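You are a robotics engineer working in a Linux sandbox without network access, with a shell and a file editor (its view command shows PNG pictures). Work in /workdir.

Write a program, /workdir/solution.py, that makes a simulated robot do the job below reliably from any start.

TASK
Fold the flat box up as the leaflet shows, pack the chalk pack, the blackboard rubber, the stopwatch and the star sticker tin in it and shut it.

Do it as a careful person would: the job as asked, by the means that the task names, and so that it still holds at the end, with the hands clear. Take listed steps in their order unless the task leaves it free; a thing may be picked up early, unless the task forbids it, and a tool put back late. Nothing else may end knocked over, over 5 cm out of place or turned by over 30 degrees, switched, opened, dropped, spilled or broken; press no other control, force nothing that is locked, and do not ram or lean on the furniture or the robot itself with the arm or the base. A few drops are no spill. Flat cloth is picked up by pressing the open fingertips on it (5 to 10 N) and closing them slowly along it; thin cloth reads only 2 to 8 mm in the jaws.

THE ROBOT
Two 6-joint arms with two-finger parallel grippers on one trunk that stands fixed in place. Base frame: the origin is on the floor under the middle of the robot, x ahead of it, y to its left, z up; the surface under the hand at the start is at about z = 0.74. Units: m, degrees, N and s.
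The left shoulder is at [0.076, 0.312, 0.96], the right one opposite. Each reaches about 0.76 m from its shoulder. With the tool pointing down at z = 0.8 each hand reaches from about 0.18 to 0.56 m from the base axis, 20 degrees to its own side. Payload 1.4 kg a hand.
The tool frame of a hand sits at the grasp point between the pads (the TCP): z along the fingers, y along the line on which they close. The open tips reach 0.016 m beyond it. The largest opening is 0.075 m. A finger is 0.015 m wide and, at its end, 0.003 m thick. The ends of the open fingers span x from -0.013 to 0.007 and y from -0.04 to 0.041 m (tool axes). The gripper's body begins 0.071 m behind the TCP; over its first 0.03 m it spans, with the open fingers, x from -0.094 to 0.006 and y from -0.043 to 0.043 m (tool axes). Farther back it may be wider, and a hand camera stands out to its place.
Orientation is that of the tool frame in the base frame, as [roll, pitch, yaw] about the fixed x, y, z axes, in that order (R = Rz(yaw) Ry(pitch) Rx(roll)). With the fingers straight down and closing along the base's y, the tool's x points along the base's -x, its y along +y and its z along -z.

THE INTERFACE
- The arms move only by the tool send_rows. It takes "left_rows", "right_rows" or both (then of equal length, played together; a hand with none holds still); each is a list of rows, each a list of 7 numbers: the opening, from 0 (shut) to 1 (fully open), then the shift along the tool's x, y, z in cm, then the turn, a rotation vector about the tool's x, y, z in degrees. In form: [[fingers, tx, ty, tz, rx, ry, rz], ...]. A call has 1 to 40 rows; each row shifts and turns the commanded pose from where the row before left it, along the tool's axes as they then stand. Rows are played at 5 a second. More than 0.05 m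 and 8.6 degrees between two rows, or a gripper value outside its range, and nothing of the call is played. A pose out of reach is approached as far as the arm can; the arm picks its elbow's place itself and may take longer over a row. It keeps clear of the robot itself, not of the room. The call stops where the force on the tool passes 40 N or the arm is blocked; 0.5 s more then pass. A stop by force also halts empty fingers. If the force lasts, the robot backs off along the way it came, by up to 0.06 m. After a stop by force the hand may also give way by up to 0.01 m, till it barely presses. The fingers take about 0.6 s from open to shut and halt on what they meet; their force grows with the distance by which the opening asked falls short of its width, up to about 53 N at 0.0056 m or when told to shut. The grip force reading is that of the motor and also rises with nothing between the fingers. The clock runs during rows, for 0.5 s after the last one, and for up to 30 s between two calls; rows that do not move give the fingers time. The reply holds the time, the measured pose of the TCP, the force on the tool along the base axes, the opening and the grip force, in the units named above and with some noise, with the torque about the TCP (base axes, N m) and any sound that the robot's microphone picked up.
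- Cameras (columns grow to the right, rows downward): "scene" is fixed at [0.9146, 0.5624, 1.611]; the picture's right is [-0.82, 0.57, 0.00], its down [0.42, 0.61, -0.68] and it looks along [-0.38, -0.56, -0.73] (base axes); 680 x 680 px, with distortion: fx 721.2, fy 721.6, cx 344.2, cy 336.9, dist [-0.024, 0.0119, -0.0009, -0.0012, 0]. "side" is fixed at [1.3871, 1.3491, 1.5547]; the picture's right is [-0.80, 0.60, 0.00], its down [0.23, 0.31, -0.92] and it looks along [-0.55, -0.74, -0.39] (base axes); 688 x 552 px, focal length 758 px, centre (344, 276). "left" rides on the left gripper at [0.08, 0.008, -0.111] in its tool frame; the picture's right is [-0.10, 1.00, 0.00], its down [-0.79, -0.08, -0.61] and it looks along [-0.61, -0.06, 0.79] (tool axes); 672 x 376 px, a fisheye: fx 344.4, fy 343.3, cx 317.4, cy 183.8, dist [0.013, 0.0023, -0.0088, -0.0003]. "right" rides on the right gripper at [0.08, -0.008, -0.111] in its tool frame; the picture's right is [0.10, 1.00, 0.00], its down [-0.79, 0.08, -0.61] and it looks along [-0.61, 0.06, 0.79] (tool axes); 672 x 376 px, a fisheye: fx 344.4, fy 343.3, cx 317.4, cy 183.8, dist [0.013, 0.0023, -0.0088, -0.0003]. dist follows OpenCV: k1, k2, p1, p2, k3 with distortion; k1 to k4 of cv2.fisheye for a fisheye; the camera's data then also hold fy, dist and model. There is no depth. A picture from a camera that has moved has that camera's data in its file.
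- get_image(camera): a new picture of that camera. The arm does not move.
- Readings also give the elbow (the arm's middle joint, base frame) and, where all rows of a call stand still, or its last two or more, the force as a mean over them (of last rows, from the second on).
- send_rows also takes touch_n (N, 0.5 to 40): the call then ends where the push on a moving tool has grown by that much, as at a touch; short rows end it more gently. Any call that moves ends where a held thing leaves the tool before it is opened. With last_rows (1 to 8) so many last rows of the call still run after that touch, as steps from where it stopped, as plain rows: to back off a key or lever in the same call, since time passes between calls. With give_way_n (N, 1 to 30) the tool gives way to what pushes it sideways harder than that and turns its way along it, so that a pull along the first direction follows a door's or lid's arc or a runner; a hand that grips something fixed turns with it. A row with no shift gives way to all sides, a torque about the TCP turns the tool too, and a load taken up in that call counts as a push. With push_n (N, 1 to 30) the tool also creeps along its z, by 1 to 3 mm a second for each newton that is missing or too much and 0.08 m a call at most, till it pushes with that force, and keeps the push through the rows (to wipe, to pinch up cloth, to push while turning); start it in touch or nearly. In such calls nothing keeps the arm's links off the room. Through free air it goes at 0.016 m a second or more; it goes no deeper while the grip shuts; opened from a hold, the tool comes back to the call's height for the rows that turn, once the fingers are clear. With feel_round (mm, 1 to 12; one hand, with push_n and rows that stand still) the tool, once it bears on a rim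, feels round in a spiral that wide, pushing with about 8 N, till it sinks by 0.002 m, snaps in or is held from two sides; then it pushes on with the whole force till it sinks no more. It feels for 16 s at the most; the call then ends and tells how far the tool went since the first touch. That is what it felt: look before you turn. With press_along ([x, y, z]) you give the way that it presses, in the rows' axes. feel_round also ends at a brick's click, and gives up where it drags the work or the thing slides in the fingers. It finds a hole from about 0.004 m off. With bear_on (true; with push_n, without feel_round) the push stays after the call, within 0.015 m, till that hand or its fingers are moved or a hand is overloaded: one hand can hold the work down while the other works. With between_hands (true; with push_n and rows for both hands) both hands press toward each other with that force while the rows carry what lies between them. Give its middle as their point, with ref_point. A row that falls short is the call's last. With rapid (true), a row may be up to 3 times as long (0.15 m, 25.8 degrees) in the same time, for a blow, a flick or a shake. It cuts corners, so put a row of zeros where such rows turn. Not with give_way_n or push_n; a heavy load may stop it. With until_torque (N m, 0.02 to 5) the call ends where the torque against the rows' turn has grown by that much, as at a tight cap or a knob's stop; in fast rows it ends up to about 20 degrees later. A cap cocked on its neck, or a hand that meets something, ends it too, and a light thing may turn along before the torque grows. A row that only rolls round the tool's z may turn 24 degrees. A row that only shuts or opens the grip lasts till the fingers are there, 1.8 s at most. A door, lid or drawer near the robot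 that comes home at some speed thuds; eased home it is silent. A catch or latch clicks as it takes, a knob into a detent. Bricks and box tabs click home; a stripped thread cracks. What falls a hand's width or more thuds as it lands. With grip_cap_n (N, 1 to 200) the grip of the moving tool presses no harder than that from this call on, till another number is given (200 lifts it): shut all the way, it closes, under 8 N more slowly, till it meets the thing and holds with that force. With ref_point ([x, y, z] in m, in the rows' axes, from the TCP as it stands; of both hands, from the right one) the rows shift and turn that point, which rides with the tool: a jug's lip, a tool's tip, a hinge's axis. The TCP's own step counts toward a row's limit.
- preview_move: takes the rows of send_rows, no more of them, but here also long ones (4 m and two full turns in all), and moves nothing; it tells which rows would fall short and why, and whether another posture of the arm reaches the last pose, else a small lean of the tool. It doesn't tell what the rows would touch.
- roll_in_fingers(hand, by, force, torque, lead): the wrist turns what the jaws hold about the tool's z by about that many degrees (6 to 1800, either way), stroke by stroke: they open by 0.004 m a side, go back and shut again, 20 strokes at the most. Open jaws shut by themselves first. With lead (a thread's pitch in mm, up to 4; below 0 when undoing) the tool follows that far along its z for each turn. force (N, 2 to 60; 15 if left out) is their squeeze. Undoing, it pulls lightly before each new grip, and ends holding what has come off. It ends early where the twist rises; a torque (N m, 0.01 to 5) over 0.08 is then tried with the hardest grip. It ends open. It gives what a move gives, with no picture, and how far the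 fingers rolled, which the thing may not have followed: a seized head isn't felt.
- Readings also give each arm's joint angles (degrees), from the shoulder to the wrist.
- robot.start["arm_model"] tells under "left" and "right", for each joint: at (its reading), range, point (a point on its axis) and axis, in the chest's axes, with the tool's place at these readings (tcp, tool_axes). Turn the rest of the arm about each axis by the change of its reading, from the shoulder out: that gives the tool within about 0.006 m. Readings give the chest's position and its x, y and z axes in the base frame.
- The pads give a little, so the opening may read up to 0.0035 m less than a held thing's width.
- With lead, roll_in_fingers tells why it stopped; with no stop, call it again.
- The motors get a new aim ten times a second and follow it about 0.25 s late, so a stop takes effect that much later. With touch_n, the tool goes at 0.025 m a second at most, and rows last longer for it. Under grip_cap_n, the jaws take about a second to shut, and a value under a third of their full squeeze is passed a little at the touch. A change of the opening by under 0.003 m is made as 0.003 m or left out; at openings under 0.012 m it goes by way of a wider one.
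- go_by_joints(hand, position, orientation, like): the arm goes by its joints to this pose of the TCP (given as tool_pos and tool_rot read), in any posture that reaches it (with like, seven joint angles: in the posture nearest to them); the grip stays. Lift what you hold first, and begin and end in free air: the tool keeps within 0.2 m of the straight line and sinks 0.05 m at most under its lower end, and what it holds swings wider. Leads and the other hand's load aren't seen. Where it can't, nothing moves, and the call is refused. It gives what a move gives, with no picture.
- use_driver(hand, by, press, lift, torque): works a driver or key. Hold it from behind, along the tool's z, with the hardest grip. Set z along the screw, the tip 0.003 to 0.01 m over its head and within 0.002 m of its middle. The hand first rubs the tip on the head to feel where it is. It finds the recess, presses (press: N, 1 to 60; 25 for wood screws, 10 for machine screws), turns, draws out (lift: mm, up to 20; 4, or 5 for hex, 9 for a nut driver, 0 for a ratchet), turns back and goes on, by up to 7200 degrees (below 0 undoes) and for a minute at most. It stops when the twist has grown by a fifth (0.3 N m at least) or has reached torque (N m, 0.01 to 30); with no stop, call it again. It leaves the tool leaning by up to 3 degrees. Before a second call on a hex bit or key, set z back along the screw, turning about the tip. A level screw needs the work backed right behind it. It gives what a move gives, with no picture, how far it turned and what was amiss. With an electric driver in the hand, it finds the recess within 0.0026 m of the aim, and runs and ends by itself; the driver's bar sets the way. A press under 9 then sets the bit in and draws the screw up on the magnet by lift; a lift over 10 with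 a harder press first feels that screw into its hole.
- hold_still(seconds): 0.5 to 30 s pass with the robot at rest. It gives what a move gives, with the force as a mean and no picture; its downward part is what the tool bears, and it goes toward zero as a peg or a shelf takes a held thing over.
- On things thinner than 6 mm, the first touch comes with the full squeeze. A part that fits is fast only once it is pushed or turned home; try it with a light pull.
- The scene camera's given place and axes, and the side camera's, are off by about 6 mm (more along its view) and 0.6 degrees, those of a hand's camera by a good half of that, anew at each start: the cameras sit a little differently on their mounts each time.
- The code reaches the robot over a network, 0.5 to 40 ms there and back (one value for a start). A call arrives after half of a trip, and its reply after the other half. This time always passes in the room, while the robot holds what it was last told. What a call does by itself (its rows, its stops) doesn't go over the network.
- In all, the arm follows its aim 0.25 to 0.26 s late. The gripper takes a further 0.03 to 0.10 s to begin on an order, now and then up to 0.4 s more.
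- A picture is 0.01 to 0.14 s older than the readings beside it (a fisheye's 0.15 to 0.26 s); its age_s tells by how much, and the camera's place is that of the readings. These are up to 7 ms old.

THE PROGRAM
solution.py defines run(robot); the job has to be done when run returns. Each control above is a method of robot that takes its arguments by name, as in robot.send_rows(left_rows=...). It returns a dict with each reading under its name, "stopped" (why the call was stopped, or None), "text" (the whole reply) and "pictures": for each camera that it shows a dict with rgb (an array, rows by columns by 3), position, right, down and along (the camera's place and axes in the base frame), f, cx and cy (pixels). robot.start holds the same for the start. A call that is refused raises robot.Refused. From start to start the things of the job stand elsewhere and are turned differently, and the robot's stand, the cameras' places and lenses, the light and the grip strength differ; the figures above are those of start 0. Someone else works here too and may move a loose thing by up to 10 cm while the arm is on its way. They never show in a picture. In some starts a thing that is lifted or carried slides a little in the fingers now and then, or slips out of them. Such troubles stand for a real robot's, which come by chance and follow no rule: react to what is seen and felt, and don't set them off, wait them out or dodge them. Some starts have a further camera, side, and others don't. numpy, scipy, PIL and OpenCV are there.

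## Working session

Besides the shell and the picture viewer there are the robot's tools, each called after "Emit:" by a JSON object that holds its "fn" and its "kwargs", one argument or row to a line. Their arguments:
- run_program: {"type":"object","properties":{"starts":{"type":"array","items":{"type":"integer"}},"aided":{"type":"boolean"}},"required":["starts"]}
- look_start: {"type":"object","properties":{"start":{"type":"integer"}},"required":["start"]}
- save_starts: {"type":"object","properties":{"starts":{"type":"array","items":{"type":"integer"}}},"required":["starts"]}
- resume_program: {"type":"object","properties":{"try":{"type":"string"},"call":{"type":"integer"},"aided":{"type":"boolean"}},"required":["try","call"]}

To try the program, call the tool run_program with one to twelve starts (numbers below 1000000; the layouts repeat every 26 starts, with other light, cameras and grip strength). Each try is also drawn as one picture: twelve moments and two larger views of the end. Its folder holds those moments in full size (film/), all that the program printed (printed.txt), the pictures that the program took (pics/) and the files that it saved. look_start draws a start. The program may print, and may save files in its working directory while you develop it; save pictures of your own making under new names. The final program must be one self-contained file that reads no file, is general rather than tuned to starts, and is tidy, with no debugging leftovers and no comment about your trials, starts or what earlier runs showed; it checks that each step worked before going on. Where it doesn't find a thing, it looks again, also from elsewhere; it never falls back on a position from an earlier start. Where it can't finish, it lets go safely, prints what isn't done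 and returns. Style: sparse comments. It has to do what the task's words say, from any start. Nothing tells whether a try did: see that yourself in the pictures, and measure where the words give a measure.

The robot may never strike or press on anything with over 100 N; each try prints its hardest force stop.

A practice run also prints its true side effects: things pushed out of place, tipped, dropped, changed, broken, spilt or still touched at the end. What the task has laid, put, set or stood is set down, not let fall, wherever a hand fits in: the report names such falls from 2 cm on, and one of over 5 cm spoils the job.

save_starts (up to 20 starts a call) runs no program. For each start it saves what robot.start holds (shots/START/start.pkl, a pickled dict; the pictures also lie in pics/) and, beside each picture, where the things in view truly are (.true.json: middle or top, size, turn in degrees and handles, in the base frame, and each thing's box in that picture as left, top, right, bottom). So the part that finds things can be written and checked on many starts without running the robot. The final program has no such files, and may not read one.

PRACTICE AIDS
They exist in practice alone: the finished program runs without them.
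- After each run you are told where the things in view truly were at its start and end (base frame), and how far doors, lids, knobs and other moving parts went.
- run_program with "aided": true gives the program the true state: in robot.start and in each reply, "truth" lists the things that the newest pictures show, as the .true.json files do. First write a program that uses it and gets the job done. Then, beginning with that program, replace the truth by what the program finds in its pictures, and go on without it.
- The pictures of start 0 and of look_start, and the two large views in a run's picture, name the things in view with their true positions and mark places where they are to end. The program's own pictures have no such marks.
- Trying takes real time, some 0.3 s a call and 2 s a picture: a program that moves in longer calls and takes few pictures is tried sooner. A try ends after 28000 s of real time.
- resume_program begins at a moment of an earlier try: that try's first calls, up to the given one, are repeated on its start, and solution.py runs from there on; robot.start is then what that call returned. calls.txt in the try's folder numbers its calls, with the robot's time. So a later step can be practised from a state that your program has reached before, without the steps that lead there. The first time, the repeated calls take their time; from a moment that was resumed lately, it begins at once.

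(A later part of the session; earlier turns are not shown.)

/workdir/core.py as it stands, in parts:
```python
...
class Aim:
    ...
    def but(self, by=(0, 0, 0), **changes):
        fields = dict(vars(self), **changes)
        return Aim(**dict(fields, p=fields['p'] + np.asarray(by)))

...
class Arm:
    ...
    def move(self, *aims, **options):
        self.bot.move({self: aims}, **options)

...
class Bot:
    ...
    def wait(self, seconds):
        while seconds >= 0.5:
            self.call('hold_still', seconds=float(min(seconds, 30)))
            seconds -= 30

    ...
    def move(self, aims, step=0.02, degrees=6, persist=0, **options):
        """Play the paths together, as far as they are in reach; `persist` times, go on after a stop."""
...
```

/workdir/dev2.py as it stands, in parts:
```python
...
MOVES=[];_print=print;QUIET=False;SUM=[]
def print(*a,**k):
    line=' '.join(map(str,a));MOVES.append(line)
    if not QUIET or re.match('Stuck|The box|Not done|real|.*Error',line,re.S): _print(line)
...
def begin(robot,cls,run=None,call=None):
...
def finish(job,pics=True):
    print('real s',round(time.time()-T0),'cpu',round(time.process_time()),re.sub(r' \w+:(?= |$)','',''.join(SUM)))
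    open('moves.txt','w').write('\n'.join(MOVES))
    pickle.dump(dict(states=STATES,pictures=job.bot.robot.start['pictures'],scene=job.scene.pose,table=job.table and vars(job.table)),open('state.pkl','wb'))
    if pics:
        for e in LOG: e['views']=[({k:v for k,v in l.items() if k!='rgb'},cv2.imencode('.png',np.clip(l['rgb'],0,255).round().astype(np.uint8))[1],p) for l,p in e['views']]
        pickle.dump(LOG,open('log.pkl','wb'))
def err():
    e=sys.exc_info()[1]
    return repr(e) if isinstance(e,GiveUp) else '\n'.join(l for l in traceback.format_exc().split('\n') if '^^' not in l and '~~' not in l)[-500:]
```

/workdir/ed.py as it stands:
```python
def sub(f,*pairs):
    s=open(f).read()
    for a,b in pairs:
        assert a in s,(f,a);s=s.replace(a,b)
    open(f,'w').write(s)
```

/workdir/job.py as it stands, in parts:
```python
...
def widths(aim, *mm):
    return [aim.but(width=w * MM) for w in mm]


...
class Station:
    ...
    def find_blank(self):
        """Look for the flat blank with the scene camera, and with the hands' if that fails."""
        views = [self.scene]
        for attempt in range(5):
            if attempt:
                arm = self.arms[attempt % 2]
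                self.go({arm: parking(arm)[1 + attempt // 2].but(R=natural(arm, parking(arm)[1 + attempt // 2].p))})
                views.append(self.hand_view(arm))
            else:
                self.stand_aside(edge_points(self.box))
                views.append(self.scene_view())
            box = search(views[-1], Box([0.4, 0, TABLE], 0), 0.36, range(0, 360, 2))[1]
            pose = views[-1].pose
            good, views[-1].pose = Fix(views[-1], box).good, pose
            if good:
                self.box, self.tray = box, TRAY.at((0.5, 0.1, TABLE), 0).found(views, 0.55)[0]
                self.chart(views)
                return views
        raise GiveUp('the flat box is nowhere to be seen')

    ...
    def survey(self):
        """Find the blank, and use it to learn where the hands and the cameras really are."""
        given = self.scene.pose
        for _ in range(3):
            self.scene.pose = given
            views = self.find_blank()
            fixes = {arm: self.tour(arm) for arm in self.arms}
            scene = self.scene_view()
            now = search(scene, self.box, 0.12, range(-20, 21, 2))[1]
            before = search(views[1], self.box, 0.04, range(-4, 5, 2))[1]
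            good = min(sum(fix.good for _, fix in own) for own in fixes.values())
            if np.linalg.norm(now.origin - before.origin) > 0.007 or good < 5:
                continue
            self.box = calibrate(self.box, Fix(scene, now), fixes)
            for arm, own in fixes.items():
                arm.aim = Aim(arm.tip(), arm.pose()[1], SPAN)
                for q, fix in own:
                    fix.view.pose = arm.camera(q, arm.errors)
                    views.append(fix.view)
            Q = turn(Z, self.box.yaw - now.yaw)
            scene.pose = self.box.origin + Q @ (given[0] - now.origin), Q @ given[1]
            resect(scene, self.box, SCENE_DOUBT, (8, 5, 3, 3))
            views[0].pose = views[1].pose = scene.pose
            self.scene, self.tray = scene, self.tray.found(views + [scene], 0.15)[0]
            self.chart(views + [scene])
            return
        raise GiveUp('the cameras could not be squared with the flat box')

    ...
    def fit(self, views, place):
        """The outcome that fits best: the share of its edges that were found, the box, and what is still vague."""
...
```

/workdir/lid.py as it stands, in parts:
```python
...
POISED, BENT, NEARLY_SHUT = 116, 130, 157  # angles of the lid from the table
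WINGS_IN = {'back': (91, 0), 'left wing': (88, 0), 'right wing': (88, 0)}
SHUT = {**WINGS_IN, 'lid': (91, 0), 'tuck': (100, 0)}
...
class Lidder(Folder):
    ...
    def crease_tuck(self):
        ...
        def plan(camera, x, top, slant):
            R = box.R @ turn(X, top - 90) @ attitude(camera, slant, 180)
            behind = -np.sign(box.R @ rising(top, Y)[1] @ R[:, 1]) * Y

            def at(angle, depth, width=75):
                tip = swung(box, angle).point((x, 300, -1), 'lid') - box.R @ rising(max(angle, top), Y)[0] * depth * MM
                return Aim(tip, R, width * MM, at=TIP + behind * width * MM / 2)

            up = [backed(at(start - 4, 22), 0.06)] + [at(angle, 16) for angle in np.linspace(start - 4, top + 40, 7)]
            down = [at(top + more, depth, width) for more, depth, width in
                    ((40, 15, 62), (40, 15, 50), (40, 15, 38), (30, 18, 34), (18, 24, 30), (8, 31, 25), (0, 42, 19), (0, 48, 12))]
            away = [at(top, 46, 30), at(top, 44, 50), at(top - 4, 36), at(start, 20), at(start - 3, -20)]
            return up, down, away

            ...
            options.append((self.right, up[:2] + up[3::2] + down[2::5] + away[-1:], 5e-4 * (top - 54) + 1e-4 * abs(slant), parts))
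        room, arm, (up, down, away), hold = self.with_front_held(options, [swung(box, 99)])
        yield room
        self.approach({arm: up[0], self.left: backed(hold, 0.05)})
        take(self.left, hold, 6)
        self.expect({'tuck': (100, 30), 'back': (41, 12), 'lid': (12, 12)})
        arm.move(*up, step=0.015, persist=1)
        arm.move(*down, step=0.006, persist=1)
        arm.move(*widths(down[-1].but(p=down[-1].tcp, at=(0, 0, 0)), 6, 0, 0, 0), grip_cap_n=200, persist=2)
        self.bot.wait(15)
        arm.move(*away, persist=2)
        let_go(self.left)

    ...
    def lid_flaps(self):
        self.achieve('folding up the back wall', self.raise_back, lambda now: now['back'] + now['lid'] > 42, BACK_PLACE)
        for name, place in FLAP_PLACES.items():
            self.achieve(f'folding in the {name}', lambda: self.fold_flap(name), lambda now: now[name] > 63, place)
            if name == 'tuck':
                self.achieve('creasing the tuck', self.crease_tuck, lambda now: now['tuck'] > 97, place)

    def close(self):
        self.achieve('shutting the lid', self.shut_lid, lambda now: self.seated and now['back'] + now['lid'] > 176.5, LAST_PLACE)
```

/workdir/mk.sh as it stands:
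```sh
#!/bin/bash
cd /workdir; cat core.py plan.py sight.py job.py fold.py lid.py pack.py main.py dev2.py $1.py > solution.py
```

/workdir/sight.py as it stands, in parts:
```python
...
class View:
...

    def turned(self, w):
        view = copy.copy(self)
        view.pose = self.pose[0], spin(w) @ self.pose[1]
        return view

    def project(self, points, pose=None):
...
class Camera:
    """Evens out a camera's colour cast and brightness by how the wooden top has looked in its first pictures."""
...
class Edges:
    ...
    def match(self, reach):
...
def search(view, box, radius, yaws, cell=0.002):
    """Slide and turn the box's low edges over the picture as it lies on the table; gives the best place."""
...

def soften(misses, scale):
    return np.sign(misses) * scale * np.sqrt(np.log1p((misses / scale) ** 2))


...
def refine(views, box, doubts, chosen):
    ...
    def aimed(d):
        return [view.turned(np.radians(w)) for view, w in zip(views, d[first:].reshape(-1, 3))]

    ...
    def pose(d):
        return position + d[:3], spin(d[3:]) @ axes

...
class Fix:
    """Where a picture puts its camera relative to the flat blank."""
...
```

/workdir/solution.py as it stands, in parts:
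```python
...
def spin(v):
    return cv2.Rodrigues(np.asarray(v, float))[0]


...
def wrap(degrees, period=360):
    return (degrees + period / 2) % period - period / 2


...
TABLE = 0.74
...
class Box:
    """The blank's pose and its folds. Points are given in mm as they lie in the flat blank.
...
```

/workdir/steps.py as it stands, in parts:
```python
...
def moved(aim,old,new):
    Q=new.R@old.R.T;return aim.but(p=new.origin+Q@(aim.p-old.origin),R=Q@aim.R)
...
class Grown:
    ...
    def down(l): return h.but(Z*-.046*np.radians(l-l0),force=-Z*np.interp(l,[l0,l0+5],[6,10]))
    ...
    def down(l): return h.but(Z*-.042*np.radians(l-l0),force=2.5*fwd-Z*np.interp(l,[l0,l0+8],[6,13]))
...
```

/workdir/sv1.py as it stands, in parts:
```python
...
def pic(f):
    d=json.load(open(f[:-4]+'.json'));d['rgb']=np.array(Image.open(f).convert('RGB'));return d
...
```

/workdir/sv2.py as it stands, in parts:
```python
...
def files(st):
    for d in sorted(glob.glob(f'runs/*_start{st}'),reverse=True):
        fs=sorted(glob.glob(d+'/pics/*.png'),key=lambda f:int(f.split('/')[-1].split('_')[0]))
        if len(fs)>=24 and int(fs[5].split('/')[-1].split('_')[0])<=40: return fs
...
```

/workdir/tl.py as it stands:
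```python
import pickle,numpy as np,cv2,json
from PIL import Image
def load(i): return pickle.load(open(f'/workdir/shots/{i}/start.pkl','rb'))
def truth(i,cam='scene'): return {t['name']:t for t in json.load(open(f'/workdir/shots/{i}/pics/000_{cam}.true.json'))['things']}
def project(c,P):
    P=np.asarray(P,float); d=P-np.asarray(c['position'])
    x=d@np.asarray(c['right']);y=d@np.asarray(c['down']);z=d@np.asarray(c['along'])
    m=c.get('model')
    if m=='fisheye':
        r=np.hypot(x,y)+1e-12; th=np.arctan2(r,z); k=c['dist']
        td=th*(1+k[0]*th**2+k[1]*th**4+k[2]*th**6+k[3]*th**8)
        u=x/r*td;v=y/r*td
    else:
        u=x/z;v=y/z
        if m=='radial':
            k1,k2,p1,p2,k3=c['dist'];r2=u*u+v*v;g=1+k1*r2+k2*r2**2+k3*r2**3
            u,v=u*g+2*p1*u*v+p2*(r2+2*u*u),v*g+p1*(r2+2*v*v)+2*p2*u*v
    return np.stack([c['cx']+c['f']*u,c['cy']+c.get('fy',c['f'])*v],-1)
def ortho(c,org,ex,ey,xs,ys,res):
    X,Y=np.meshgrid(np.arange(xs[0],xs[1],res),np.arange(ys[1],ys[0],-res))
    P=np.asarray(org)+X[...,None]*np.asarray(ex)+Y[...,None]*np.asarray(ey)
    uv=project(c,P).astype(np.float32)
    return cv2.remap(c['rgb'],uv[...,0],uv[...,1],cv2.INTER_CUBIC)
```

```bash
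cd /workdir && export OMP_NUM_THREADS=1 OPENBLAS_NUM_THREADS=1 && python - <<'E'
from ed import sub
sub('sight.py',("""    def turned(self, w):
        view = copy.copy(self)
        view.pose = self.pose[0], spin(w) @ self.pose[1]
        return view
""","""    def moved(self, by=0, w=(0, 0, 0)):
        view = copy.copy(self)
        view.pose = self.pose[0] + by, spin(w) @ self.pose[1]
        return view
"""),("view.turned(np.radians(w))","view.moved(w=np.radians(w))"),
("def soften(misses, scale):\n",'''def search_roughly(view, box, radius, yaws):
    """The same for a camera that isn't calibrated yet; a slight error of scale would spoil the match."""
    return max((search(view.moved(up * Z), box, radius, yaws) for up in (0, -0.016, 0.016)), key=lambda fit: fit[0])[1]


def soften(misses, scale):
'''))
sub('job.py',("box = search(views[-1], Box([0.4, 0, TABLE], 0), 0.36, range(0, 360, 2))[1]","box = search_roughly(views[-1], Box([0.4, 0, TABLE], 0), 0.36, range(0, 360, 2))"),
("""            pose = views[-1].pose
            good, views[-1].pose = Fix(views[-1], box).good, pose
            if good:
""","""            if Fix(views[-1].moved(), box).good:
"""),
("""            now = search(scene, self.box, 0.12, range(-20, 21, 2))[1]
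            before = search(views[1], self.box, 0.04, range(-4, 5, 2))[1]
""","""            now = search(scene, search_roughly(scene, self.box, 0.12, range(-20, 21, 2)), 0.03, range(-4, 5, 2))[1]
            before = search(views[1], self.box, 0.03, range(-4, 5, 2))[1]
"""))
E
python fin.py; grep -n "turned(" solution.py
cat > sv6.py <<'E'
from sv2 import *
import pickle
from tl import truth
sts=sorted(pickle.load(open('v/wb.pkl','rb')))[int(sys.argv[1])::2]
for st in sts:
    fs=files(st);sc=[f for f in fs if 'scene' in f];c=Camera();c.view(pic(sc[0]));v=c.view(pic(sc[1]));w=c.view(pic(sc[2]))
    box=search_roughly(v,Box([0.4,0,TABLE],0),0.36,range(0,360,2));good=Fix(v.moved(),box).good
    now = search(w, search_roughly(w, box, 0.12, range(-20, 21, 2)), 0.03, range(-4, 5, 2))[1];before = search(v, box, 0.03, range(-4, 5, 2))[1]
    T=truth(st%26)['flat box'];d=np.linalg.norm(box.origin[:2]-T['centre'][:2])*1000
    print(st,f'd{d:.0f} y{wrap(box.yaw-T["yaw"]):.0f} m{np.linalg.norm(now.origin-before.origin)*1000:.0f}','' if good and Fix(w,now).good else 'BAD',flush=True)
E
(timeout 570 python sv6.py 0 > v/a.txt & timeout 570 python sv6.py 1 > v/b.txt; wait); cat v/a.txt v/b.txt | sort -n | awk '{printf "%s%s", $0, (NR%6?"  |  ":"\n")}'
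```

```text
2565 lines; long: []
0 d10 y0 m0   |  1 d12 y-1 m2   |  2 d4 y0 m0   |  4 d9 y-1 m0   |  5 d9 y0 m0   |  6 d3 y1 m0 
9 d11 y-1 m0   |  10 d6 y-1 m0   |  13 d2 y1 m0   |  14 d10 y0 m0   |  19 d16 y0 m0   |  20 d6 y-1 m0 
24 d8 y0 m0   |  26 d9 y0 m0   |  27 d10 y-1 m0   |  28 d9 y0 m2   |  29 d7 y-1 m0   |  30 d3 y1 m0 
31 d7 y-2 m3   |  32 d2 y-1 m0   |  33 d15 y-1 m0   |  34 d8 y1 m2   |  35 d12 y1 m0   |  37 d8 y1 m2 
38 d10 y1 m0   |  39 d4 y1 m0   |  41 d6 y-1 m0   |  42 d10 y0 m0   |  43 d9 y1 m0   |  44 d9 y0 m0 
45 d7 y0 m0   |  46 d10 y-1 m0   |  47 d22 y0 m0   |  48 d13 y1 m0   |  49 d9 y0 m2   |  50 d13 y0 m0 
51 d21 y0 m0   |  52 d10 y0 m0   |  53 d14 y-1 m0   |  57 d11 y0 m0   |  58 d12 y1 m0   |  59 d15 y1 m0 
61 d6 y-1 m0   |  62 d6 y-1 m0   |  73 d13 y0 m0   |  74 d2 y1 m0   |  75 d11 y0 m0   |  76 d4 y0 m0 
77 d10 y0 m0   |  80 d7 y0 m0   |  81 d7 y-1 m0   |  82 d6 y-1 m0   |  86 d13 y1 m0   |  89 d9 y-1 m0 
90 d12 y1 m0   |  91 d8 y-1 m0   |  92 d8 y0 m2   |  93 d14 y-1 m0   |  
```

```bash
cd /workdir
cat x5.py; cat f.sh g.sh; grep -n "creasing\|shutting\|packing" runs/102_start*/moves.txt | head -40
```

```text
def run(robot):
    job=begin(robot,Packer,RUN,CALL);P=job.bot.robot;a=job.right;mv=a.move;model=job.box
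    def move(*x,**k):
        if len(x)>1 and SPLIT:
            for y in x: move(y,**k)
            return
        mv(*[y.but(model.R@np.array(SHIFT)*MM*job.left.busy) for y in x],**k)
        if a.aim.p[2]>.86 and job.left.busy:
            if 'flat box lid flap' not in P.fresh: job.bot.call('get_image',camera='right')
            T=true_box(P);c=model.point(T.local(np.array(P.truth['flat box lid flap']['pivot'])));p,R=a.pose()
            y,z=model.local(c)[1:];al=np.degrees(np.arctan2(z,y-86.5));l=T.angles['lid'];sw=al+l*.23;along,inw=(model.R@v for v in rising(sw,Y))
            tips=sorted([((t-c)@inw*1000,(c-t)@along*1000) for t in[p+R@(TIP+s*Y*a.width/2) for s in(-1,1)]])
            print('sw%d lid%d tk%d'%(sw,l,T.angles['tuck']),*map(I,tips),'F',I(job.box.R.T@a.read('ft_force')),end=' | ') if 0 else OUT.append('s%d l%d t%d %s%s F%d'%(sw,l,T.angles['tuck'],*map(I,tips),a.read('ft_force')[2]))
    a.move=move;OUT=[];SPLIT=True
    try:
        for _ in job.crease_tuck(): pass
    except Exception: print(err())
    finally: print(' | '.join(OUT));finish(job,False)
#!/bin/bash
# f.sh RUN 'from-regex' N : filtered moves;  f.sh RUN : outline only
F=/workdir/runs/$1/moves.txt
if [ -z "$2" ]; then grep -v -E '^  \. |^    (left|right) [-0-9]|^    (star|stop|black|chalk)[a-z ]+ 0\.' $F | cut -c1-${W:-170}
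else sed -n "/$2/,\$p" $F | head -${3:-40} | sed -E 's/ (LB|RB|F|I|Lw|Rw)=(8[6-9]|9[0-9])//g; s/ T[0-9]+//' | cut -c1-${W:-170}; fi
#!/bin/bash
grep -v -E '^    (left|right) [-0-9]' /workdir/runs/$1/moves.txt | sed -n "/$2/,\$p" | head -${3:-30} | sed -E 's/ (LB|RB|F|I|Lw|Rw)=(8[6-9]|9[0-9])//g; s/ T[0-9]+//; s/^  \. //' | cut -c1-${W:-150}
runs/102_start100/moves.txt:412:creasing the tuck at (365,-88,201)
runs/102_start100/moves.txt:459:packing the star sticker tin at (358,-86,278)
runs/102_start100/moves.txt:490:packing the stopwatch at (353,-98,247)
runs/102_start100/moves.txt:513:packing the blackboard rubber at (352,-97,247)
runs/102_start100/moves.txt:535:packing the chalk pack at (353,-98,247)
runs/102_start100/moves.txt:556:shutting the lid at (352,-98,247)
runs/102_start101/moves.txt:349:creasing the tuck at (361,-87,201)
runs/102_start101/moves.txt:391:packing the star sticker tin at (360,-84,278)
runs/102_start101/moves.txt:445:packing the stopwatch at (354,-91,248)
runs/102_start101/moves.txt:468:packing the blackboard rubber at (353,-93,248)
runs/102_start101/moves.txt:491:packing the chalk pack at (351,-95,247)
runs/102_start101/moves.txt:513:shutting the lid at (353,-92,248)
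runs/102_start104/moves.txt:341:creasing the tuck at (365,-94,201)
runs/102_start104/moves.txt:386:packing the star sticker tin at (360,-84,277)
runs/102_start104/moves.txt:437:packing the stopwatch at (350,-96,247)
runs/102_start104/moves.txt:461:packing the blackboard rubber at (351,-95,247)
runs/102_start104/moves.txt:503:packing the chalk pack at (349,-96,247)
runs/102_start104/moves.txt:524:shutting the lid at (350,-94,247)
runs/102_start109/moves.txt:418:creasing the tuck at (362,-92,201)
runs/102_start109/moves.txt:462:packing the star sticker tin at (366,-84,274)
runs/102_start109/moves.txt:493:packing the stopwatch at (351,-97,247)
runs/102_start109/moves.txt:516:packing the blackboard rubber at (352,-98,247)
runs/102_start109/moves.txt:539:packing the chalk pack at (350,-99,247)
runs/102_start109/moves.txt:560:shutting the lid at (351,-98,247)
runs/102_start53/moves.txt:375:creasing the tuck at (360,-90,201)
runs/102_start53/moves.txt:418:packing the star sticker tin at (358,-83,277)
runs/102_start53/moves.txt:449:packing the stopwatch at (352,-95,247)
runs/102_start53/moves.txt:472:packing the blackboard rubber at (353,-95,247)
runs/102_start53/moves.txt:494:packing the chalk pack at (352,-95,247)
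runs/102_start53/moves.txt:515:shutting the lid at (351,-96,247)
runs/102_start93/moves.txt:384:creasing the tuck at (373,-59,204)
runs/102_start93/moves.txt:436:packing the star sticker tin at (365,-83,278)
runs/102_start93/moves.txt:467:packing the stopwatch at (355,-94,247)
runs/102_start93/moves.txt:490:packing the blackboard rubber at (358,-94,247)
runs/102_start93/moves.txt:512:packing the chalk pack at (355,-96,247)
runs/102_start93/moves.txt:533:shutting the lid at (355,-95,247)
runs/102_start96/moves.txt:561:creasing the tuck at (343,-29,212)
runs/102_start96/moves.txt:614:packing the star sticker tin at (362,-87,279)
runs/102_start96/moves.txt:645:packing the stopwatch at (352,-94,247)
runs/102_start96/moves.txt:668:packing the blackboard rubber at (352,-95,247)
```

```bash
cd /workdir && ./g.sh 102_start100 'creasing the tuck' 22; ./g.sh 102_start100 'shutting the lid' 60 | grep -v "^#.*|l [^|]*$" | tail -32; for r in runs/102_start*; do grep -A60 "creasing the tuck" $r/moves.txt | grep -m1 "look.*tk=" | cut -c1-120; done
```

```text
creasing the tuck at (365,-88,201)
#781 d(-13,0)+0 lid=7 tk=80 Rw=76 |l (27,-84,83) F(5,-6,0) w36
#783 d(-13,0)+0 lid=7 tk=80 Rw=76 |r (66,172,201) F(2,-1,-3) w40
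#785 d(-13,0)+0 tk=80 Rw=76 |r (144,308,205) F(-2,1,0) w40
#787 d(-13,0)+0 lid=7 tk=80 Rw=76 |r (60,256,190) F(6,-7,0) w75
#791 d(-13,0)+0 lid=7 tk=80 Rw=76 |l (49,-84,23) F(0,-1,2) w36
#793 d(-13,-1)+1 lid=7 tk=80 Rw=76 |l (51,-87,19)e(1,-4,-5) F(1,-2,5) w9
#795 d(-13,-1)+1 tk=80 Rw=76 |l (51,-87,19)e(1,-4,-5) F(-1,-1,6) w9 |r (42,90,195) F(-4,4,2) w75
#797 d(-13,-1)+1 tk=167 Rw=76 |l (51,-87,19)e(1,-4,-5) F(-1,-1,7) w9 |r (39,196,133) F(1,2,4) w12
#799 d(-13,-1)+1 tk=172 Rw=76 |l (51,-87,19)e(1,-4,-5) F(-1,-1,6) w9 |r (43,198,148) F(0,2,5) w7
#800 d(-12,-2)+1 tk=172 Rw=76 |l (51,-87,19)e(1,-4,-5) F(0,-2,7) w9
#802 d(-12,-2)+1 lid=8 tk=104 Rw=76 |l (51,-87,19)e(1,-4,-5) F(-1,-1,7) w9 |r (41,267,146) F(6,-6,-1) w75
#804 d(-12,-2)+1 lid=7 tk=104 Rw=76 |l (32,-84,74) F(1,0,-1) w29
  look v3 s0.78 (366,-85,-160) #809 t1180 d(-11,0)+2 B=38/41? lid=6/7 tk=106/104
folding in the left wing at (366,-85,200)
#811 d(-11,0)+2 Rw=76 |l (-24,-85,86) F(-2,4,-1) w36
#813 d(-11,0)+2 Rw=76 |r (148,310,203) F(-3,3,1) w75
#817 d(-11,0)+2 Rw=76 |l (-25,-84,24) F(1,-3,3) w36
#819 d(-11,-1)+2 Rw=76 |l (-24,-85,22) F(0,3,3) w9
#821 d(-4,14)+1 |l (-27,-84,23) F(-2,0,8) w9
#823 d(-4,14)+1 |l (-26,-83,77) F(0,0,-2) w29
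  look v3 s0.73 (363,-86,-82) #828 t1204 d(-2,13)+1
#1077 d(-9,9)+1 Rw=76 |r (101,263,126) F(0,-2,0) w60
#1081 d(-9,9)+1 Rw=76 |l (-3,-98,21) F(-2,-1,2) w0 |r (68,273,60) F(0,-1,2) w60
#1083 d(-8,4)-1 lid=38 tk=104 Rw=76 |r (70,17,129) F(-1,6,1) w60
#1084 d(-8,4)-1 lid=39 tk=104 Rw=76 |r (70,15,128) F(0,3,1) w60
#1086 d(-8,4)-1 lid=29 tk=104 Rw=76 |r (68,42,144) F(0,-4,0) w60
#1088 d(-8,4)-1 lid=29 tk=104 Rw=76 |l (-21,-108,53) F(4,3,-2) w0 |r (68,42,144) F(2,-4,-1) w60
#1090 d(-8,4)-1 B=85 lid=29 tk=104 Rw=76 |l (-206,-96,203) F(1,1,-4) w0 |r (68,43,144) F(0,-4,0) w60
#1092 d(-8,4)-1 B=85 lid=29 tk=104 Rw=76 |l (-146,19,159) F(-2,-13,-2) w0 |r (68,43,144) F(1,-4,-1) w60
#1094 d(-8,4)-1 B=85 lid=29 tk=104 Rw=76 |l (-110,19,145) F(-2,-1,-1) w0 |r (68,42,145) F(-1,5,0) w52
#1096 d(-5,1)-2 B=85 lid=28 tk=104 Rw=100 |l (-95,16,146) F(-3,-2,0) w0 |r (67,41,145) F(2,5,1) w44
#1098 d(-3,0)-3 B=90 lid=31 tk=104 Rw=100 |l (-95,1,135) F(-1,10,2) w0 |r (67,24,137) F(1,5,2) w44
#1100 d(-3,0)-3 lid=35 tk=104 Rw=102 |l (-96,-9,127) F(0,9,1) w0 |r (66,17,132) F(1,7,1) w44
#1102 d(-3,-1)-4 tk=104 Rw=106 |l (-96,-17,116) F(-2,7,1) w0 |r (65,10,123) F(1,1,1) w44
#1104 d(-2,0)-4 lid=46 tk=104 Rw=105 |l (-96,-24,104) F(-3,5,1) w0 |r (65,4,115) F(3,4,2) w48
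#1106 d(-2,0)-4 lid=52 tk=104 Rw=106 |l (-96,-30,91) F(-2,7,-1) w0 |r (64,-2,107) F(3,3,5) w48
#1108 d(-2,0)-4 lid=58 tk=104 Rw=109 |l (-96,-32,81) F(-1,7,0) w0 |r (63,-8,98) F(6,0,9) w49
#1110 d(-2,0)-4 B=90 lid=70 tk=104 |l (-162,-29,99) F(1,2,-2) w0 |r (67,-13,81) F(1,-2,1) w52
#1112 d(-2,0)-4 lid=76 tk=104 |r (67,-15,72) F(-1,0,4) w52
#1114 d(-2,0)-4 lid=86 tk=103 |r (72,-19,58) F(-2,2,3) w52
#1116 d(-2,0)-4 tk=103 |r (75,-20,48)e(7,-1,-12) F(-1,1,8) w52
#1118 d(-2,0)-4 tk=103 |r (75,-20,45)e(7,0,-3) F(3,-2,25) w52
#1119 d(-2,0)-4 tk=103 |r (75,-20,46)e(7,0,-3) F(1,-1,26) w52
#1121 d(-2,0)-4 |r (71,-20,115) F(1,0,-1) w52
  look v3 s0.53 (336,-113,-114) #1126 t1532 d(-7,9)+1 RF=86/90 B=92/90 lid=91/92 tk=99/103?/88/88
The box is folded, packed and shut.
#1128 d(-7,9)+1 |r (78,-4,156) F(-1,0,-2) w64
#1130 d(-7,9)+1 |r (104,6,169) F(-1,-1,-2) w75
#1138 d(-7,9)+1 tk=103 |r (135,88,201) F(-2,-1,-1) w75
    tray 63 -33 -58 -23
#1170 d(-7,9)+1 tk=103 |r (135,89,203) F(-1,0,-1) w75
#1175 d(-7,9)+1 tk=103 |r (288,132,206) F(0,-1,-1) w75
real s 2172 cpu 178 s lb:dddd rfe:c! lfe:! fw:c bw:c t:c lw:c sst:c sl:cs
  look v3 s0.78 (366,-85,-160) #809 t1180 d(-11,0)+2 B=38/41? lid=6/7 tk=106/104
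  look v3 s0.79 (363,-87,-159) #702 t1105 d(-2,4)-1 B=39/41? lid=6/8 tk=105/104
  look v3 s0.80 (365,-91,-159) #712 t1105 d(-9,2)+1 LF=85/90 I=94/90 B=37/41? lid=4/5 tk=105/104
  look v3 s0.81 (362,-90,-159) #848 t1266 d(-9,7)+1 LF=86/90 RF=85/90 I=94/90 B=38/42? lid=9/9 tk=104/104
  look v3 s0.76 (360,-90,-159) #784 t1137 d(3,5)-1 B=38/42? lid=7/7 tk=105/104
  look v3 s0.79 (376,-58,-156) #755 t1158 d(-10,4)+1 LF=96/90 B=36/41? lid=4/6 tk=106/104
  look v4 s0.76 (368,-89,-160) #882 t1337 d(4,-2)-0 I=95/90 B=39/37 lid=2/5 tk=108/104
  look v3 s0.80 (368,-94,-159) #702 t1054 d(-4,9)-1 B=41/42? lid=4/7 tk=107/104
```

```bash
cd /workdir && mkdir -p bak/wb && cp core.py plan.py sight.py job.py fold.py lid.py pack.py main.py bak/wb/ && python - <<'E'
from ed import sub
sub('lid.py',("WINGS_IN = {","PINCHED = 14  # opening in mm that leaves the tuck just over square, to pass the front wall\nWINGS_IN = {"),
("(0, 42, 19), (0, 48, 12))]","(0, 42, 21), (0, 48, 21))]"),
("""        arm.move(*widths(down[-1].but(p=down[-1].tcp, at=(0, 0, 0)), 6, 0, 0, 0), grip_cap_n=200, persist=2)
        self.bot.wait(15)
""","""        arm.move(*widths(down[-1].but(p=down[-1].tcp, at=(0, 0, 0)), *[PINCHED] * 4), grip_cap_n=200, persist=2)
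        self.bot.wait(25)
"""),("now['tuck'] > 97","now['tuck'] > 92"))
E
cat > x7.py <<'E'
def run(robot):
    global QUIET,PINCHED
    job=begin(robot,Packer,RUN,CALL);PINCHED=WIDTH;QUIET=True
    try:
        job.lid_flaps();job.close()
    except Exception: print(err())
    finally:
        finish(job,False)
        _print(' | '.join(re.sub(r'd\(.*?\)\S+| Rw=\d+| Lw=\d+|\|l .*?(?=\||$)|\(.*?\)|  \. ','',l) for l in MOVES if ' tk=1[456]' and re.search(' tk=1[456]',l)))
        _print('\n'.join(l for l in MOVES if 'look' in l or not l.startswith('  .') and not re.match('    (left|right) ',l)))
E
cat > t7.sh <<'E'
#!/bin/bash
cd /workdir; ./mk.sh x7; echo "RUN,CALL,WIDTH=$1" >> solution.py
E
chmod +x t7.sh; ./t7.sh "'094_start99',635,17"; grep -B1 "creasing the tuck" runs/102_start*/moves.txt | grep -o "start[0-9]*.*#[0-9]*" | sed 's/moves.txt.*#/ /' | tr '\n' ' '
```

```text
start100/ 779 start101/ 676 start104/ 686 start109/ 822 start53/ 758 start93/ 725 start96/ 828 start99/ 676 
```

Emit:
{"fn": "resume_program", "kwargs": {
  "try": "094_start99",
  "call": 635,
  "aided": true
}}

```text
start 99: the program ran to its end; ended at 1388 s after 207 calls; force stops 1, the hardest at 40 N; side effects: desk box on the floor; picture: runs/104_start99/film.png
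truly, at the start (base frame, m): flat box middle [0.382, -0.114, 0.741], turned -128.0 degrees; chalk pack middle [0.654, 0.284, 0.754], turned -44.0 degrees; flat box inside top [0.383, -0.115, 0.743], turned -128.0 degrees; blackboard rubber middle [0.587, 0.219, 0.754], turned -51.0 degrees; stopwatch middle [0.732, 0.202, 0.753], turned -37.0 degrees; star sticker tin middle [0.661, 0.138, 0.753], turned -62.0 degrees; flat box front wall middle [0.294, -0.046, 0.741], turned to -0.0 degrees (shut 90.0, open 0.0); flat box right side middle [0.305, -0.214, 0.741], turned to 0.0 degrees (shut 90.0, open 0.0); flat box right front ear middle [0.216, -0.145, 0.741], turned to -0.0 degrees (shut 90.0, open 0.0); flat box wall top middle [0.272, -0.029, 0.741], turned to -0.0 degrees (shut 90.0, open 0.0); flat box inner wall middle [0.25, -0.013, 0.741], turned to -0.0 degrees (shut 90.0, open 0.0); flat box back wall middle [0.47, -0.182, 0.741], turned to -0.0 degrees (shut 90.0, open 0.0); flat box right back ear middle [0.393, -0.282, 0.741], turned to 0.0 degrees (shut 90.0, open 0.0); flat box left side middle [0.459, -0.015, 0.741], turned to 0.0 degrees (shut 90.0, open 0.0); flat box left front ear middle [0.37, 0.054, 0.741], turned to -0.0 degrees (shut 90.0, open 0.0); flat box left back ear middle [0.547, -0.082, 0.741], turned to 0.0 degrees (shut 90.0, open 0.0)
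truly, at the end (base frame, m): flat box middle [0.303, 0.27, 0.106], turned -21.0 degrees; chalk pack middle [0.654, 0.284, 0.754], turned -44.0 degrees; flat box inside top [0.302, 0.272, 0.106], turned -21.0 degrees; blackboard rubber middle [0.587, 0.219, 0.754], turned -51.0 degrees; stopwatch middle [0.732, 0.202, 0.753], turned -37.0 degrees; star sticker tin middle [0.661, 0.138, 0.753], turned -62.0 degrees; leaflet middle [0.764, -0.393, 0.873], turned -124.0 degrees; desk things tray middle [0.654, 0.213, 0.746], turned -47.0 degrees
truly, parts that move: flat box front wall turns from 90 (shut) to 0 (open) degrees: -0 at the start, -2.7 to 90.6 on the way, 89.5 at the end; flat box right side turns from 90 (shut) to 0 (open) degrees: 0 at the start, 0 to 149.4 on the way, 90.3 at the end; flat box right front ear turns from 90 (shut) to 0 (open) degrees: -0 at the start, -39.9 to 139.2 on the way, 89.6 at the end; flat box wall top turns from 90 (shut) to 0 (open) degrees: -0 at the start, -0.1 to 98.5 on the way, 82.4 at the end; flat box inner wall turns from 90 (shut) to 0 (open) degrees: -0 at the start, -0 to 100.4 on the way, 96.7 at the end; flat box back wall turns from 90 (shut) to 0 (open) degrees: -0 at the start, -0 to 64.9 on the way, 46 at the end; flat box right back ear turns from 90 (shut) to 0 (open) degrees: 0 at the start, -39.9 to 152.3 on the way, 90 at the end; flat box left side turns from 90 (shut) to 0 (open) degrees: 0 at the start, 0 to 160.2 on the way, 90.2 at the end
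real s 1492 cpu 80  lw:c sl:c
#649  tk=154 |r  F w21 | #651  tk=163 |r  F w15 | #652  tk=162 
creasing the tuck at (365,-103,207)
  look v3 s0.76 (366,-102,-153) #661 t1067 d(-4,10)-1 B=39/0? lid=5/7 tk=97/96
folding in the left wing at (366,-102,207)
  look v3 s0.82 (365,-85,-83) #680 t1091 d(9,7)-1
  look v5 s0.83 (363,-85,-83) #723 t1171 d(10,8)-1 B=38/37 lid=4/6 Lw=72/70?
shutting the lid at (363,-85,277)
  look v3 s0.78 (356,-93,-113) #742 t1195 d(7,10)-1
GiveUp('the box is out of sight')
real s 1492 cpu 80  lw:c sl:c
```

```bash
cd /workdir; W=190 ./g.sh 104_start99 'shutting the lid' 70 | tail -n +9
```

```text
#744 d(7,10)-1 |l (-28,-112,200) F(4,6,2) w0
#746 d(7,10)-1 |l (-25,-111,65) F(-1,1,3) w0
#748 d(7,10)-1 |r (102,251,137) F(1,-5,0) w60
#752 d(7,10)-1 |l (-1,-95,20) F(-4,-4,2) w0 |r (68,262,67) F(-1,5,2) w60
#754 d(10,7)-6 lid=38 tk=96 |r (70,16,130) F(-1,5,0) w60
#755 d(11,7)-8 lid=37 tk=96 |r (70,15,130) F(-1,5,0) w60
#757 d(11,7)-8 lid=27 tk=96 |r (68,42,144) F(0,-2,-1) w60
#759 d(8,-4)-10 lid=26 tk=96 |l (-18,-106,53) F(3,3,-2) w0 |r (68,42,144) F(1,-4,0) w60
#761 d(-6,-46)-16 B=65 lid=22 tk=96 |l (-178,-109,201) F(0,0,-2) w0 |r (69,42,144) F(2,-4,-1) w60
#763 d(-6,-46)-17 B=65 lid=22 tk=96 |l (-145,18,156) F(-1,-11,-3) w0 |r (68,42,144) F(1,-2,0) w60
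#765 d(-19,-53)-17 B=62 lid=21 tk=96 |l (-107,21,144) F(-3,-12,-3) w0 |r (69,42,145) F(0,6,0) w51
#767 d(-31,-57)-19 B=60 lid=21 tk=96 Lw=101 |l (-89,16,145) F(-1,3,0) w0 |r (70,37,142) F(3,2,-1) w43
#769 d(-35,-63)-23 B=60 lid=22 tk=96 Lw=101 |l (-87,8,141) F(-1,12,2) w0 |r (70,20,136) F(3,2,0) w43
#771 d(-36,-65)-25 B=59 lid=25 tk=96 Lw=100 Rw=76 |l (-87,-2,131) F(-1,8,1) w0 |r (68,12,131) F(2,4,2) w46
#773 d(-36,-65)-25 B=54 lid=32 tk=96 Lw=103 |l (-87,-7,120) F(0,9,1) w0 |r (64,11,131) F(2,5,6) w46
#775 d(-36,-68)-24 B=44 lid=46 tk=96 Lw=105 |l (-87,-13,112) F(0,11,0) w0 |r (63,11,125) F(3,4,7) w46
#777 d(-42,-76)-24 tilt4 B=33 lid=62 tk=97 Lw=105 |l (-88,-19,106) F(-1,5,-1) w0 |r (61,7,116) F(3,1,6) w49
#779 d(-47,-86)-25 tilt23 lid=82 Lw=105 Rw=84 |l (-87,-24,93) F(-1,11,0) w0 |r (62,-4,97) F(4,2,7) w49
#781 d(-55,-88)-26 B=43 lid=45 tk=97 |l (-156,-20,113) F(1,0,-2) w0 |r (77,-16,76) F(3,-1,-1) w51
#783 d(-55,-88)-26 B=44 lid=45 tk=97 Lw=70 Rw=70 |r (80,-20,66) F(2,-1,2) w51
#785 d(-55,-88)-26 B=45 lid=45 tk=97 Lw=70 Rw=70 |r (86,-24,51) F(1,-1,2) w51
#787 d(-56,-89)-26 B=45 lid=44 tk=97 Lw=70 Rw=70 |r (95,-28,36)e(27,-8,-23) F(-1,2,0) w51
#789 d(-56,-89)-27 B=45 lid=43 tk=97 Lw=70 Rw=70 |r (111,-33,15)e(43,-13,-34) F(1,-1,2) w51
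#790 d(-56,-89)-27 B=45 lid=43 tk=97 Lw=70 Rw=70 |r (112,-34,14)e(44,-14,-35) F(0,1,2) w51
#792 d(-74,-84)-22 B=47 lid=43 tk=96 Lw=70 Rw=70 |r (71,-17,114) F(1,-1,-2) w51
#799 d(-74,-84)-22 B=47 lid=43 tk=96 Lw=70 Rw=70 |l (-471,-222,203) F(-3,3,2) w0
#801 d(-74,-84)-22 B=47 lid=43 tk=96 Lw=70 Rw=70 |r (163,76,203) F(-1,0,-2) w51
#804 d(0,-132)+15 tilt41 |r (51,-61,195) F(2,1,-1) w75
#808 d(-188,-173)+113 tilt84 |r (22,110,262) F(-5,-1,0) w75
#810 d(-188,-173)+113 tilt84 |r (294,333,208) F(-2,4,2) w75
#812 d(-188,-173)+113 tilt84 |l (-87,13,260) F(-2,-6,-4) w75
#816 d(-188,-173)+113 tilt84 |l (-324,-259,205) F(-3,2,2) w75
#818 d(-188,-173)+113 tilt84 |r (295,333,207) F(-1,2,1) w75
#821 d(-188,-173)+113 tilt84 |l (-60,-76,246) F(0,1,0) w75
#825 d(-188,-173)+113 tilt84 |r (123,17,239) F(-1,2,0) w75
#829 d(-188,-173)+113 tilt84 |l (-323,-258,200) F(-2,1,2) w75
#831 d(-188,-173)+113 tilt84 |r (162,246,201) F(0,0,-1) w75
#834 d(-188,-173)+113 tilt84 |r (6,71,270) F(9,1,-4) w75
#838 d(-188,-173)+113 tilt84 |r (164,246,205) F(-3,1,2) w75
#840 d(-188,-173)+113 tilt84 |l (-84,23,288) F(-2,-5,-5) w75
GiveUp('the box is out of sight')
real s 1492 cpu 80  lw:c sl:c
```

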